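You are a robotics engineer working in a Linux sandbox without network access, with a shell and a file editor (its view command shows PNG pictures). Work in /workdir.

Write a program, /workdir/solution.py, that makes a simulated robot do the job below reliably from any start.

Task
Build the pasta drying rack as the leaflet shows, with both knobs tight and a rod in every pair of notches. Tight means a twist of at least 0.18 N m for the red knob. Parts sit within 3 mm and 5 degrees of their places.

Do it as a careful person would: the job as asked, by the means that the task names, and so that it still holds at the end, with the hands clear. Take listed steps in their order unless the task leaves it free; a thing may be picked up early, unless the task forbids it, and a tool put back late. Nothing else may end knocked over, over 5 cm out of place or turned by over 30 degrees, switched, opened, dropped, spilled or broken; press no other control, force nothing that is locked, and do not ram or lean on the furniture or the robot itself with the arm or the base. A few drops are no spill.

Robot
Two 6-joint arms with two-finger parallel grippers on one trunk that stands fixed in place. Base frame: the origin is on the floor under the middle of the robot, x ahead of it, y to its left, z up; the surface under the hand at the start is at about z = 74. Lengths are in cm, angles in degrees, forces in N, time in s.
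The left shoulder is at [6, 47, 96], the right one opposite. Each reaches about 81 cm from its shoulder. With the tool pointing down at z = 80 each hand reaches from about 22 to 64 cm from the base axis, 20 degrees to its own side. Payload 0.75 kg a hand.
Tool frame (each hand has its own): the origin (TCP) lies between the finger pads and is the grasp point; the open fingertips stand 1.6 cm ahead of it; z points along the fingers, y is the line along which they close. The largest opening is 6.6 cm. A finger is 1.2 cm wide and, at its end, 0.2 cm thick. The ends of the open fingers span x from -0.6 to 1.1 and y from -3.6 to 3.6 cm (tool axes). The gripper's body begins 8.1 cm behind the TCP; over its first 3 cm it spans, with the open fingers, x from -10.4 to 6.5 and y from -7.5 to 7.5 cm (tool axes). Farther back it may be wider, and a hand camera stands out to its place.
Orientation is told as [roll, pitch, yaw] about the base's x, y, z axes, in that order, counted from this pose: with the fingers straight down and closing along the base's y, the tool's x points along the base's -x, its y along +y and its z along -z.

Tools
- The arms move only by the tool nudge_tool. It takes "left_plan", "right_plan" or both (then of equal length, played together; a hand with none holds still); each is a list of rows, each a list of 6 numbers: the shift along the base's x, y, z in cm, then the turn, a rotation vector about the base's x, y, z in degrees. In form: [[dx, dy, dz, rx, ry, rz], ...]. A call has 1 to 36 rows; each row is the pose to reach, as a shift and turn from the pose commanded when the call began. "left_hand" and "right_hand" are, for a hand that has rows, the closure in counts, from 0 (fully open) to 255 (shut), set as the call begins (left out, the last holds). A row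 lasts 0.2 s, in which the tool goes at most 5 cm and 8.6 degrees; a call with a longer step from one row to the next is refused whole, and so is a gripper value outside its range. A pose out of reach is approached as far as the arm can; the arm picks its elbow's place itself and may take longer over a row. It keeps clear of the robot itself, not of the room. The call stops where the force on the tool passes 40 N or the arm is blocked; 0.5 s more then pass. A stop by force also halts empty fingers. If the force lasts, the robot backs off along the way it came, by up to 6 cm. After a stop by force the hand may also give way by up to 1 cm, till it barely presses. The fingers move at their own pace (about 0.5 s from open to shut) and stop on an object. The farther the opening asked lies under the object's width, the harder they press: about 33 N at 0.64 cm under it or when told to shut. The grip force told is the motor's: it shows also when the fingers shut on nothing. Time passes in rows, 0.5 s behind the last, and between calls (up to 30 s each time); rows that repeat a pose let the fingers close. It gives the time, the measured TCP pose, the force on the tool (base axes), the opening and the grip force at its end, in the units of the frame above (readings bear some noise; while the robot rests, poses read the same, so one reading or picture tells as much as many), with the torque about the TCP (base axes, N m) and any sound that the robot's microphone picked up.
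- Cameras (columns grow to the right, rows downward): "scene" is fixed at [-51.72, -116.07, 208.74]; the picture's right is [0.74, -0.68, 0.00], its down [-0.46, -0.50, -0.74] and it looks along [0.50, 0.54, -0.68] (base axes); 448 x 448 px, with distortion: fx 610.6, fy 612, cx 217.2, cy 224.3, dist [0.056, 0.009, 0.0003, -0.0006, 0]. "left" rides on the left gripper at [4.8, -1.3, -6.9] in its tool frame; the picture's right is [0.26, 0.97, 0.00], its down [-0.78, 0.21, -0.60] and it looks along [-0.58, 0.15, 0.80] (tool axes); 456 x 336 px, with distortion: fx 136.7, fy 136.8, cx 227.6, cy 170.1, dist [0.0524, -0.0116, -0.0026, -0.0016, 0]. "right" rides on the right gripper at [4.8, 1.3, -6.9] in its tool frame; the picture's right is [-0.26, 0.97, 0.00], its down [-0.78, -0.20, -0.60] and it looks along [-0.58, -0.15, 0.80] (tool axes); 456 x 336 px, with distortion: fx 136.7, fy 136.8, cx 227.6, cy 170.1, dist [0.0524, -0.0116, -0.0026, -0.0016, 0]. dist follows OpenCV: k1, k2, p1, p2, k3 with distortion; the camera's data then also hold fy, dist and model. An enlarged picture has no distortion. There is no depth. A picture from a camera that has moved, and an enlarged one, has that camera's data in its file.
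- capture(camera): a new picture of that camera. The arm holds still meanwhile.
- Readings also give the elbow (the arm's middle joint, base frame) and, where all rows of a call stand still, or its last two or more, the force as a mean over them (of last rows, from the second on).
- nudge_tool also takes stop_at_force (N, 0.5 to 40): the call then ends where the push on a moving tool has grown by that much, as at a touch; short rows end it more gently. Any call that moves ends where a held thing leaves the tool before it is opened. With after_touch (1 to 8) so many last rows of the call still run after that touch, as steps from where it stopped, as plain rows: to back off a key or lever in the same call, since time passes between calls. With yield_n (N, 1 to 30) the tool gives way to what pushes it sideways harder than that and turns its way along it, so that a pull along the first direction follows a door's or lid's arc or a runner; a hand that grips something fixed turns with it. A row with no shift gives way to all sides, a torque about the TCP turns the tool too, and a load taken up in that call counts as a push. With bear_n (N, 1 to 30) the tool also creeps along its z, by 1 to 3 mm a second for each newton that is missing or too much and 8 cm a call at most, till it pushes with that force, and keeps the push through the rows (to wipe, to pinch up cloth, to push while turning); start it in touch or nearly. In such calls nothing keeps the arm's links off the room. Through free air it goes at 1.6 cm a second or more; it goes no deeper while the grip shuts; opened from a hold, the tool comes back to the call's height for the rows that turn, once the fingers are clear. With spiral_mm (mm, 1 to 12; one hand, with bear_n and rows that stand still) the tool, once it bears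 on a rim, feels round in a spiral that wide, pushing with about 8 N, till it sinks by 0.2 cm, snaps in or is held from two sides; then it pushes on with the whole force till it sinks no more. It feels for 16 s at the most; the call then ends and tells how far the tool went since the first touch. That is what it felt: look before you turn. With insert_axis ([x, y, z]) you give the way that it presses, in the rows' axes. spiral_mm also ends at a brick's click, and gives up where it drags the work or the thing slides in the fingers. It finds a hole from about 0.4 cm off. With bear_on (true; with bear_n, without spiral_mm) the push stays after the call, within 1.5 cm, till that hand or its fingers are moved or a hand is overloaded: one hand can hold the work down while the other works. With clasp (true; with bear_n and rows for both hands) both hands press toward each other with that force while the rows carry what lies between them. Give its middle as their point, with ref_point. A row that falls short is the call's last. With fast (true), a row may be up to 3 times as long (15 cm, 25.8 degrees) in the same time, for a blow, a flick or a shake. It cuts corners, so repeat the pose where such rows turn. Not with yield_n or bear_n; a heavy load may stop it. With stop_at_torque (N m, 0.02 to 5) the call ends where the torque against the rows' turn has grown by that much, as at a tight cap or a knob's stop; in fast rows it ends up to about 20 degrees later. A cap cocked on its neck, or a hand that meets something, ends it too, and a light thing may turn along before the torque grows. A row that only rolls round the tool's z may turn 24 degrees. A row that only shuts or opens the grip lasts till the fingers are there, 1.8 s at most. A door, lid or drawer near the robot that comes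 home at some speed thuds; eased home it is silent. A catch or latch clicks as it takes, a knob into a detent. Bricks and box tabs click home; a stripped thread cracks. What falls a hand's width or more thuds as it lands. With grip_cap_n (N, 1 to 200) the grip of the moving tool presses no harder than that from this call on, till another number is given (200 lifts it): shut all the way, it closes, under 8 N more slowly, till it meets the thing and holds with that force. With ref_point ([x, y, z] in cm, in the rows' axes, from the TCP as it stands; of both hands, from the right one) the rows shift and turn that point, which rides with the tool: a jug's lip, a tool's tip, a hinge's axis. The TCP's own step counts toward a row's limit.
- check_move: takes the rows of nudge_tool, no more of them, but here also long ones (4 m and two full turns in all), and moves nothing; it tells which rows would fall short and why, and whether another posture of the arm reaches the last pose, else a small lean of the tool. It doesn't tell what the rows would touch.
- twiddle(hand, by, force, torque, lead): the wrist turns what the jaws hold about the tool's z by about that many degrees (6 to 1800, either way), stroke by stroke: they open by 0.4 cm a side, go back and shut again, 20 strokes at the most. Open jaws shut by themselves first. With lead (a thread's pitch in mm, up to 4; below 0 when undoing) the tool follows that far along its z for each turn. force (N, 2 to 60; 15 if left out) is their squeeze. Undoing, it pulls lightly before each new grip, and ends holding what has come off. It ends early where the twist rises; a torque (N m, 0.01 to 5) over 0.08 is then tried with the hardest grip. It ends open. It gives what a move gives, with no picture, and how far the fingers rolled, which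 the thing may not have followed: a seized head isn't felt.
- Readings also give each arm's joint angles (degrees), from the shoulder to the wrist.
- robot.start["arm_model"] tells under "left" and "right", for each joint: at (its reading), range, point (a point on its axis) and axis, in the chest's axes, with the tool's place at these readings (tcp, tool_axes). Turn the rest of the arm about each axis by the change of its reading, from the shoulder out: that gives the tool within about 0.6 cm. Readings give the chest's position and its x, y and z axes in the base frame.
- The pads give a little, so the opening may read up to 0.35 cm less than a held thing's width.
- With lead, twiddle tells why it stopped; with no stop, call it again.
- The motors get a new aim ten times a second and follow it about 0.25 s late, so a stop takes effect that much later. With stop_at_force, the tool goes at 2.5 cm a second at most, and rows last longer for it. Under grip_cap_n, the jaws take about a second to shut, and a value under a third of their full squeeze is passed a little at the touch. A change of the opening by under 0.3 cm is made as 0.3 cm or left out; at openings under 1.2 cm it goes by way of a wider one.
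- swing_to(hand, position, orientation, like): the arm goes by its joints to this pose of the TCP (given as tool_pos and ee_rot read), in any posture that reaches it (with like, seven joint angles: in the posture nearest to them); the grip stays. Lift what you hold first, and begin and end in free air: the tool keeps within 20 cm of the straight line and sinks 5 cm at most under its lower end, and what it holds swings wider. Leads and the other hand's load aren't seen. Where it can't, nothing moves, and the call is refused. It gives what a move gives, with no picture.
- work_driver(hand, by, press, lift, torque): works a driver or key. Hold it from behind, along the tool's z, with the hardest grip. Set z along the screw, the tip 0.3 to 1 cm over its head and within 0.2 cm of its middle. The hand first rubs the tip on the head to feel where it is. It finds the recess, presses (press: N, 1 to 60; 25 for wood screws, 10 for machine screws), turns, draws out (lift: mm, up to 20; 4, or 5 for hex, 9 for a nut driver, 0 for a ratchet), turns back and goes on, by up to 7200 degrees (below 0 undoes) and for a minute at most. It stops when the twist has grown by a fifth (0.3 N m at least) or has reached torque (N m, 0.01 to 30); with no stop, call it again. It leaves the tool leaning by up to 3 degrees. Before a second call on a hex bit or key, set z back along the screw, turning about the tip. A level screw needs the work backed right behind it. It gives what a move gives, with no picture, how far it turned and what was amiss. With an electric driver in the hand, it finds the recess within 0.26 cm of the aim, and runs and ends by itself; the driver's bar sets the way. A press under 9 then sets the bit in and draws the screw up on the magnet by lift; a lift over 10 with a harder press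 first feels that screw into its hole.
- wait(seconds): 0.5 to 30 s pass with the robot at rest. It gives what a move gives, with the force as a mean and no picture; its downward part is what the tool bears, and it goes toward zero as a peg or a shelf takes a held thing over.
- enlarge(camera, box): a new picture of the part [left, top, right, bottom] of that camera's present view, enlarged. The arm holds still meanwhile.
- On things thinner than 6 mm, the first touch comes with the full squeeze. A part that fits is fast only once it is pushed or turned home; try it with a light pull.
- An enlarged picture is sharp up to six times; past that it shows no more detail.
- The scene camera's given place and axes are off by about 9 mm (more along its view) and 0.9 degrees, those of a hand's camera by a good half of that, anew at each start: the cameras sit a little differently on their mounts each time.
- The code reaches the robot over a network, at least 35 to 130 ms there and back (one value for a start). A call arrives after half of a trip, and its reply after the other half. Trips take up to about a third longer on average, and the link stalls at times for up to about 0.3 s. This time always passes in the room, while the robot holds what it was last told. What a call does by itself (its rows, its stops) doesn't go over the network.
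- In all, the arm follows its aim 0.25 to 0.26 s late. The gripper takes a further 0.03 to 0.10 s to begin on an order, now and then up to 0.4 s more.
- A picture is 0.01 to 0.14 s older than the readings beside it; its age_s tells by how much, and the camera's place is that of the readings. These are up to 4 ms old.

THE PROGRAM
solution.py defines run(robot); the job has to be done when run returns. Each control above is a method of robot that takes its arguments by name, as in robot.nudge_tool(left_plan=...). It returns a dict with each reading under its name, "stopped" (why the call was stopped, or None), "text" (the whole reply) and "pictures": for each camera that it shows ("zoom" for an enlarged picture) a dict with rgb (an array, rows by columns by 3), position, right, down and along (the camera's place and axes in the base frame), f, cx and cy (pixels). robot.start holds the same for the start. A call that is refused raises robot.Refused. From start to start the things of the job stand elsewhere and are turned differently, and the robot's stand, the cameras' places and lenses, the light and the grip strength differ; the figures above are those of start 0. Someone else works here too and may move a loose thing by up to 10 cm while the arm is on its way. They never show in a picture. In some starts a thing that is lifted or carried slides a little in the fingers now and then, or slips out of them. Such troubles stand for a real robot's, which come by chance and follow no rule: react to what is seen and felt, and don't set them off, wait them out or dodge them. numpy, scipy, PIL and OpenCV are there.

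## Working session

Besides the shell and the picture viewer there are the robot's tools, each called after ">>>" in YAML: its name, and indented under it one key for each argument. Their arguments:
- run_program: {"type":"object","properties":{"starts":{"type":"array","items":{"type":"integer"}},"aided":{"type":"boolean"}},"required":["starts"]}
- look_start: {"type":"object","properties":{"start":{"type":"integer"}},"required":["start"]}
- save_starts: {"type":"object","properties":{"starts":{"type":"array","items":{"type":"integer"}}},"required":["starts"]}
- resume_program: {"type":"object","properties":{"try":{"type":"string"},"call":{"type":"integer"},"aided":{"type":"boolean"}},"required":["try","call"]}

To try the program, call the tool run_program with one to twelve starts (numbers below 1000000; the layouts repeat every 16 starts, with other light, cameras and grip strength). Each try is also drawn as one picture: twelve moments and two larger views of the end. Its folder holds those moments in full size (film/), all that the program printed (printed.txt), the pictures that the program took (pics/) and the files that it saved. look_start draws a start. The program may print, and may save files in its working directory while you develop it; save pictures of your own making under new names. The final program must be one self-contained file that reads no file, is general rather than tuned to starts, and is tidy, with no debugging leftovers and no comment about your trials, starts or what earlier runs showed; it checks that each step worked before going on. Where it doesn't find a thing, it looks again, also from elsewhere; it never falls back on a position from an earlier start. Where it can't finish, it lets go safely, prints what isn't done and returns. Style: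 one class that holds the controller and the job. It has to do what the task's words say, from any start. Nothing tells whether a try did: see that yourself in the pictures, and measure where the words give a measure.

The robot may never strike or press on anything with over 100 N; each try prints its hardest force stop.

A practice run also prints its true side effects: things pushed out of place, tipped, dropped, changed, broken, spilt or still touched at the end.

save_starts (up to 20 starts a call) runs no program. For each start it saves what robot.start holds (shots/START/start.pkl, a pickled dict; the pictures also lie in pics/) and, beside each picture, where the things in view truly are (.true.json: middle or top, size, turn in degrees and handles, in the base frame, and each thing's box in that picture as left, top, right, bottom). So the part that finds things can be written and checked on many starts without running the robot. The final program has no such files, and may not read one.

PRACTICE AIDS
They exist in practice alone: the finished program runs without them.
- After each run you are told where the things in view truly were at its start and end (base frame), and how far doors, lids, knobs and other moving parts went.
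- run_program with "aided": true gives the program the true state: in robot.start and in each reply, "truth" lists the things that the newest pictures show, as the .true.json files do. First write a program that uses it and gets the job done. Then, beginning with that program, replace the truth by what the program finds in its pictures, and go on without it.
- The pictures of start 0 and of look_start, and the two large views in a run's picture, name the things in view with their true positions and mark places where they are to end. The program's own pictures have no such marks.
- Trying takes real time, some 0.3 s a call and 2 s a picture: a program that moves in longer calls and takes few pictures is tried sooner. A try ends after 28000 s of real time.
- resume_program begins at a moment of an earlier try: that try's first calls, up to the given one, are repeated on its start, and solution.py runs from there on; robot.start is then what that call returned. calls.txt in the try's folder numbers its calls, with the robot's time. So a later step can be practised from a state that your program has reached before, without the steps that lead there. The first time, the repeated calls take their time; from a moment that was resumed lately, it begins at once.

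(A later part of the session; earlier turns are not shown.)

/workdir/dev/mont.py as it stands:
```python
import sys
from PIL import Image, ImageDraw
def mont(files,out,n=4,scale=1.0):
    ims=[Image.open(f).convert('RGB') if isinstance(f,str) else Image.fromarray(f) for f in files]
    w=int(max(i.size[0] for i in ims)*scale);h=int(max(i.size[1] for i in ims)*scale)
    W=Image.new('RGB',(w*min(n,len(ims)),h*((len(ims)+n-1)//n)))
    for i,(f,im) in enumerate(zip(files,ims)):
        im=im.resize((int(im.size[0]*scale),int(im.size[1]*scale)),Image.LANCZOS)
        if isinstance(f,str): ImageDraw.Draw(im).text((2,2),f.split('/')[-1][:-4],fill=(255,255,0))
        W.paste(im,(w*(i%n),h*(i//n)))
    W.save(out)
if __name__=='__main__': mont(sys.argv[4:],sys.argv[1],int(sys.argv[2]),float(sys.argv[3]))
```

```bash
cd /workdir/runs; for s in 0 2 6; do echo == $s; sed -n '/DUMP/,$p' 010_start$s/log.txt | sed 's/  */ /g; s/ q \[[^]]*\]//' | cut -c1-170; done; python3 ../dev/mont.py ../pics/m1.png 4 0.8 010_start0/v01{1,2,3,7}.jpg 010_start2/v01{1,2,3,7}.jpg
```

```text
== 0
[20 18s] DUMP stock.pkl call 20
[21 26s] drive left 1 8.7s at [ 26.88 46.9 104.99] miss [ 0.12 0.1 0.01 -0.2 -0.12 -0.05] F [4.3, -0.6, 2.4] o 6.6
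[21 26s] grasp right 4 0.6
[22 30s] drive right 1 4.0s at [ 42.05 -10.21 83.53] miss [ 0.11 0.05 0.56 0.09 -1.04 -0.18] F [-5.7, -6.4, 1.8] o 2.81
[23 30s] v 11 base 1 OK q=0.81/0.59 n=234 d [-0.08 -0.21 0.12 -0.18 -0.49 0.02]
[24 32s] drive right 3 1.4s at [ 42.37 -10.1 80.63] miss [-0.04 -0.15 -0.03 -0.17 -0.07 0.39] F [0.5, 0.1, 2.2] o 2.81
[25 33s] drive right 2 1.2s at [ 42.33 -10.33 78.06] miss [-0. 0.07 0.03 0.19 0.07 0.03] F [0.8, -0.6, 3.8] o 2.81
[26 34s] picked True 0.58
[27 34s] v 12 base 1 OK q=0.84/0.50 n=172 d [-0.09 0.09 -0.33 1.48 1.26 0.03]
[27 34s] B [47.63 -9.38 73.89 -0.51 1.42 97.04]
[28 36s] drive right 3 2.3s at [ 42.69 -11.69 78.08] miss [ 0.03 0.02 -0.03 -0.15 -0.37 2.91] F [4.7, 5.8, -0.2] o 0.65
[28 36s] model [ 0.05 -0.27 0. 0.15 0.37 -2.91]
[29 36s] v 13 base 1 OK q=0.87/0.57 n=138 d [-0.25 0.02 -0.13 0.42 -0.39 -3.79]
[29 36s] seen [ 0.12 -0.5 -0.08 0.5 0.66 -6.73]
[30 38s] drive right 2 1.3s at [ 41.18 -12.41 78.09] miss [-0.99 0.71 -0.01 -0.2 0.49 1.18] F [11.0, 7.0, -2.1] o 0.58
[30 38s] model [ 1.07 -0.8 0.06 0.2 -0.49 -1.18]
[31 38s] v 14 base 1 OK q=0.83/0.54 n=165 d [ 0.24 0.07 -0.18 0.87 0.12 3.65]
[31 38s] seen [ 0.95 -0.51 0.01 0.25 -0.12 2.44]
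[32 39s] drive right 3 1.4s at [ 40.43 -14.48 78.09] miss [ 0.75 -0.93 -0. -0.42 -0.14 -1.85] F [4.6, 10.2, -4.1] o 0.6
[32 39s] model [-0.83 1.12 0.01 0.42 0.14 1.85]
[33 39s] v 15 base 1 OK q=0.82/0.55 n=168 d [-0.01 0.05 -0.18 0.82 0.29 0.33]
[33 39s] seen [-0.88 1.18 -0.06 0.1 0.4 2.18]
[34 41s] drive right 3 2.4s at [ 40.18 -13.47 78.07] miss [-0.17 0.33 0.02 0.37 0.25 -2.91] F [-5.6, -7.8, 2.1] o 0.67
[34 41s] model [ 0.13 -0.09 -0. -0.37 -0.25 2.91]
[35 41s] v 16 base 1 OK q=0.85/0.59 n=162 d [ 0.33 0.11 -0.26 1.11 0.28 5.45]
[35 41s] seen [ 0. 0.34 -0.07 -0.27 0.11 8.3 ]
[36 43s] drive right 2 1.3s at [ 39.73 -13.52 79.23] miss [ 0.44 0.05 0.84 0.56 -0.68 -1.15] F [2.0, 3.6, -9.9] o 0.6
[37 43s] v 17 base 1 BAD q=0.81/0.02 n=154 d [-0.7 0.37 -0.64 6.55 2.86 -4.61]
[37 43s] lifted [ 44.8 -11.87 74.78 0.94 2.51 104.39] 0.6
[38 44s] drive right 2 1.4s at [ 39.58 -13.54 78.05] miss [ 0.15 0.01 -0.82 0.14 -0.25 -0.23] F [-7.9, -7.7, 22.0] o 0.58
[40 46s] drive right 5 1.4s at [ 39.65 -13.3 83.75] miss [ 0.12 0.01 0.27 0.09 -0.14 -0.14] F [0.8, -0.2, -4.1] o 1.78
== 2
[20 18s] DUMP stock.pkl call 20
[21 26s] drive left 1 8.0s at [ 26.98 46.85 104.99] miss [ 0.02 0.15 0.01 -0.01 0.21 0.19] F [4.6, -0.7, 2.3] o 6.59
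[21 26s] grasp right 30 1.47
[22 31s] drive right 1 5.4s at [ 56.2 -19.82 82.59] miss [ 0.2 -0.13 0.4 0.03 -0.39 -0.01] F [-9.2, -5.6, 1.2] o 3.09
[23 31s] v 11 base 1 OK q=0.84/0.55 n=158 d [ 0.02 -0.19 0.2 -0.38 -0.23 -0.06]
[24 33s] drive right 3 1.5s at [ 57.14 -20.08 79.52] miss [-0.04 0.08 0.04 0.08 -0.2 -0.01] F [-9.8, -4.3, 2.2] o 3.09
[25 34s] drive right 2 1.2s at [ 57.56 -19.89 77.2 ] miss [-0.02 -0.13 -0.1 0. 0.13 -0.32] F [-11.5, -5.3, 5.5] o 3.09
[26 35s] picked True 1.44
[27 35s] v 12 base 1 OK q=0.77/0.54 n=149 d [-0.02 0.06 0.03 -0.43 0.03 -0.11]
[27 35s] B [58.81 -6.82 73.99 -0.8 -0.08 86.57]
[28 37s] drive right 4 2.3s at [ 61.02 -20.04 76.78] miss [ 0.08 0.16 0.31 -0.66 -0.27 2.61] F [-12.2, -5.6, 0.1] o 1.47
[28 37s] model [ 0.5 -0.04 -0.15 0.67 0.27 -2.61]
[29 37s] v 13 base 1 OK q=0.80/0.52 n=139 d [ 0.02 -0.23 0.13 -0.54 0.46 -2.23]
[29 37s] seen [ 0.75 -0.01 -0.08 -0.08 -0.45 -4.88]
[30 39s] drive right 2 1.8s at [ 59.12 -20.75 76.69] miss [-0.59 0.7 0.08 -0.68 0.42 2.17] F [15.5, 7.2, -3.3] o 1.46
[30 39s] model [ 1.12 -0.62 0.07 0.68 -0.42 -2.17]
[31 39s] v 14 base 1 OK q=0.76/0.51 n=137 d [-0.01 0.09 0.03 0.34 0.15 0.94]
[31 39s] seen [ 1.05 -0.66 0.04 0.04 -0.01 -1.31]
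[32 40s] drive right 3 1.3s at [ 58.49 -21.98 76.7 ] miss [ 0.63 -1.77 -0. -1.01 0.01 -0.58] F [10.1, 8.6, -2.1] o 1.48
[32 40s] model [-0.76 1.81 0.24 1.01 -0.01 0.58]
[33 40s] v 15 base 1 OK q=0.79/0.66 n=138 d [-0.01 0.08 -0.09 0.49 0.35 0.27]
[33 40s] seen [-0.81 1.77 0.09 0.17 0.41 0.77]
[34 43s] drive right 4 2.4s at [ 55.47 -22.44 76.7 ] miss [-0.45 0.61 -0.01 0.32 0.79 -1.72] F [11.5, 3.6, -1.2] o 1.48
[34 43s] model [ 0.1 -0.56 -0.04 -0.32 -0.79 1.72]
[35 43s] v 16 base 1 OK q=0.81/0.65 n=122 d [-0.01 0.87 0.12 0.66 -0.77 3.89]
[35 43s] seen [-0.74 -0.48 0. 0.04 -0.13 5.53]
[36 44s] drive right 2 1.4s at [ 55.13 -22.36 77.48] miss [ 0.34 -0.07 1.22 0.56 -0.66 -1.15] F [8.9, 5.1, -10.4] o 1.48
[37 44s] v 17 base 1 OK q=0.79/0.65 n=136 d [-0.01 -0.46 -0.19 -0.45 0.57 -1.96]
[37 44s] lifted [56.4 -9.2 74.42 -1.92 1.01 85.79] 1.48
[38 46s] drive right 2 1.3s at [ 55.28 -22.48 76.52] miss [-0.16 0.11 -1.03 0.21 0.65 -0.5 ] F [-10.0, -5.0, 20.2] o 1.48
[40 49s] drive right 5 1.4s at [ 54.03 -22.51 82.06] miss [ 0.03 0.04 0.32 -0.14 0.11 0.13] F [9.3, 4.4, -4.0] o 2.65
== 6
[20 19s] DUMP stock.pkl call 20
[21 27s] drive right 1 8.0s at [ 26.98 -47.08 104.88] miss [ 0.02 0.08 0.12 -0.15 -0.17 -0.26] F [3.4, -0.7, 2.2] o 6.6
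[21 27s] grasp left 4 0.6
[22 30s] drive left 1 2.9s at [38.76 3.09 83.53] miss [ 0.24 0.15 0.57 -0.64 -0.32 0.14] F [-5.7, 8.3, 0.7] o 2.8
[23 30s] v 11 base 1 OK q=0.84/0.61 n=241 d [ 0.01 -0.05 0.03 -0.23 -0.2 -0.11]
[24 31s] drive left 3 1.3s at [39.02 3.05 80.71] miss [ 0. 0.2 -0.12 0.09 0.18 0.17] F [1.8, -2.3, 2.9] o 2.8
[25 32s] drive left 2 1.2s at [39.04 3.44 78.07] miss [-0.02 -0.19 0.03 0.09 -0.19 -0.23] F [-0.6, 1.6, 5.3] o 2.8
[26 33s] picked True 0.56
[27 33s] v 12 base 1 OK q=0.85/0.50 n=150 d [ 0. -0.06 0.02 -0.82 -0.16 -0.11]
[27 33s] B [ 44.28 4.73 74.11 0.55 0.39 102.5 ]
[28 35s] drive left 3 2.3s at [39.47 2.2 78.07] miss [ 0.07 -0.07 0. -0.34 0.11 2.91] F [-8.3, 13.0, 3.4] o 0.64
[28 35s] model [ 0.07 -0.15 0.02 0.34 -0.11 -2.91]
[29 35s] v 13 base 1 OK q=0.84/0.50 n=166 d [-0.47 -0.01 -0.1 -0.48 0.41 -4.58]
[29 35s] seen [ 0.24 -0.58 -0.05 0. -0.37 -7.45]
[30 37s] drive left 2 1.3s at [37.93 2.63 78.07] miss [-0.96 -0.44 -0. 0.04 0.47 0.65] F [12.2, -11.6, -1.1] o 0.56
[30 37s] model [ 1.01 0.38 0.04 -0.04 -0.47 -0.65]
[31 37s] v 14 base 1 OK q=0.84/0.50 n=116 d [ 0.4 -0.05 -0.15 -0.58 -0.12 3.96]
[31 37s] seen [ 0.87 0.75 -0.01 0.2 -0.09 3.39]
[32 38s] drive left 3 1.7s at [38.62 0.46 78.05] miss [-0.7 -0.83 0.01 -0.74 -0.11 -1.27] F [-9.2, 15.5, 4.1] o 0.56
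[32 38s] model [0.64 0.99 0.01 0.73 0.11 1.27]
[33 38s] v 15 base 1 OK q=0.85/0.50 n=112 d [ 0.02 -0.05 -0.1 -0.7 0.7 0.63]
[33 38s] seen [0.59 1.01 0.02 0.18 0.32 2.01]
[34 41s] drive left 3 2.3s at [38.11 1.72 78.07] miss [ 0.04 0.08 -0.01 0.21 -0.25 -2.59] F [3.5, -4.6, -5.4] o 0.64
[34 41s] model [-0.12 0.14 -0.01 -0.21 0.25 2.59]
[35 41s] v 16 base 1 OK q=0.86/0.50 n=150 d [ 0.37 -0.06 -0.04 -1.07 0.11 4. ]
[35 41s] seen [-0.19 0.52 0.01 -0.2 -0.08 6.62]
[36 42s] drive left 2 1.3s at [37.89 2.24 78.68] miss [ 0.22 -0.52 1.39 -1.36 -0.85 -0.51] F [2.1, -2.0, -9.6] o 0.56
[37 42s] v 17 base 1 OK q=0.85/0.50 n=159 d [-0.52 0.12 -0.31 1.91 1.63 -4.03]
[37 42s] lifted [ 43.02 3.58 74.37 2.2 2.77 103.56] 0.56
[38 43s] drive left 2 1.3s at [37.83 2.12 78.03] miss [ 0.06 0.12 -1.35 0.11 0.07 -0.25] F [-13.2, 18.6, 22.3] o 0.56
[40 47s] drive left 4 1.6s at [37.84 2.07 83.62] miss [ 0.02 -0.16 0.44 -0.55 -0.32 -0.06] F [0.9, -1.2, -4.1] o 1.76
```

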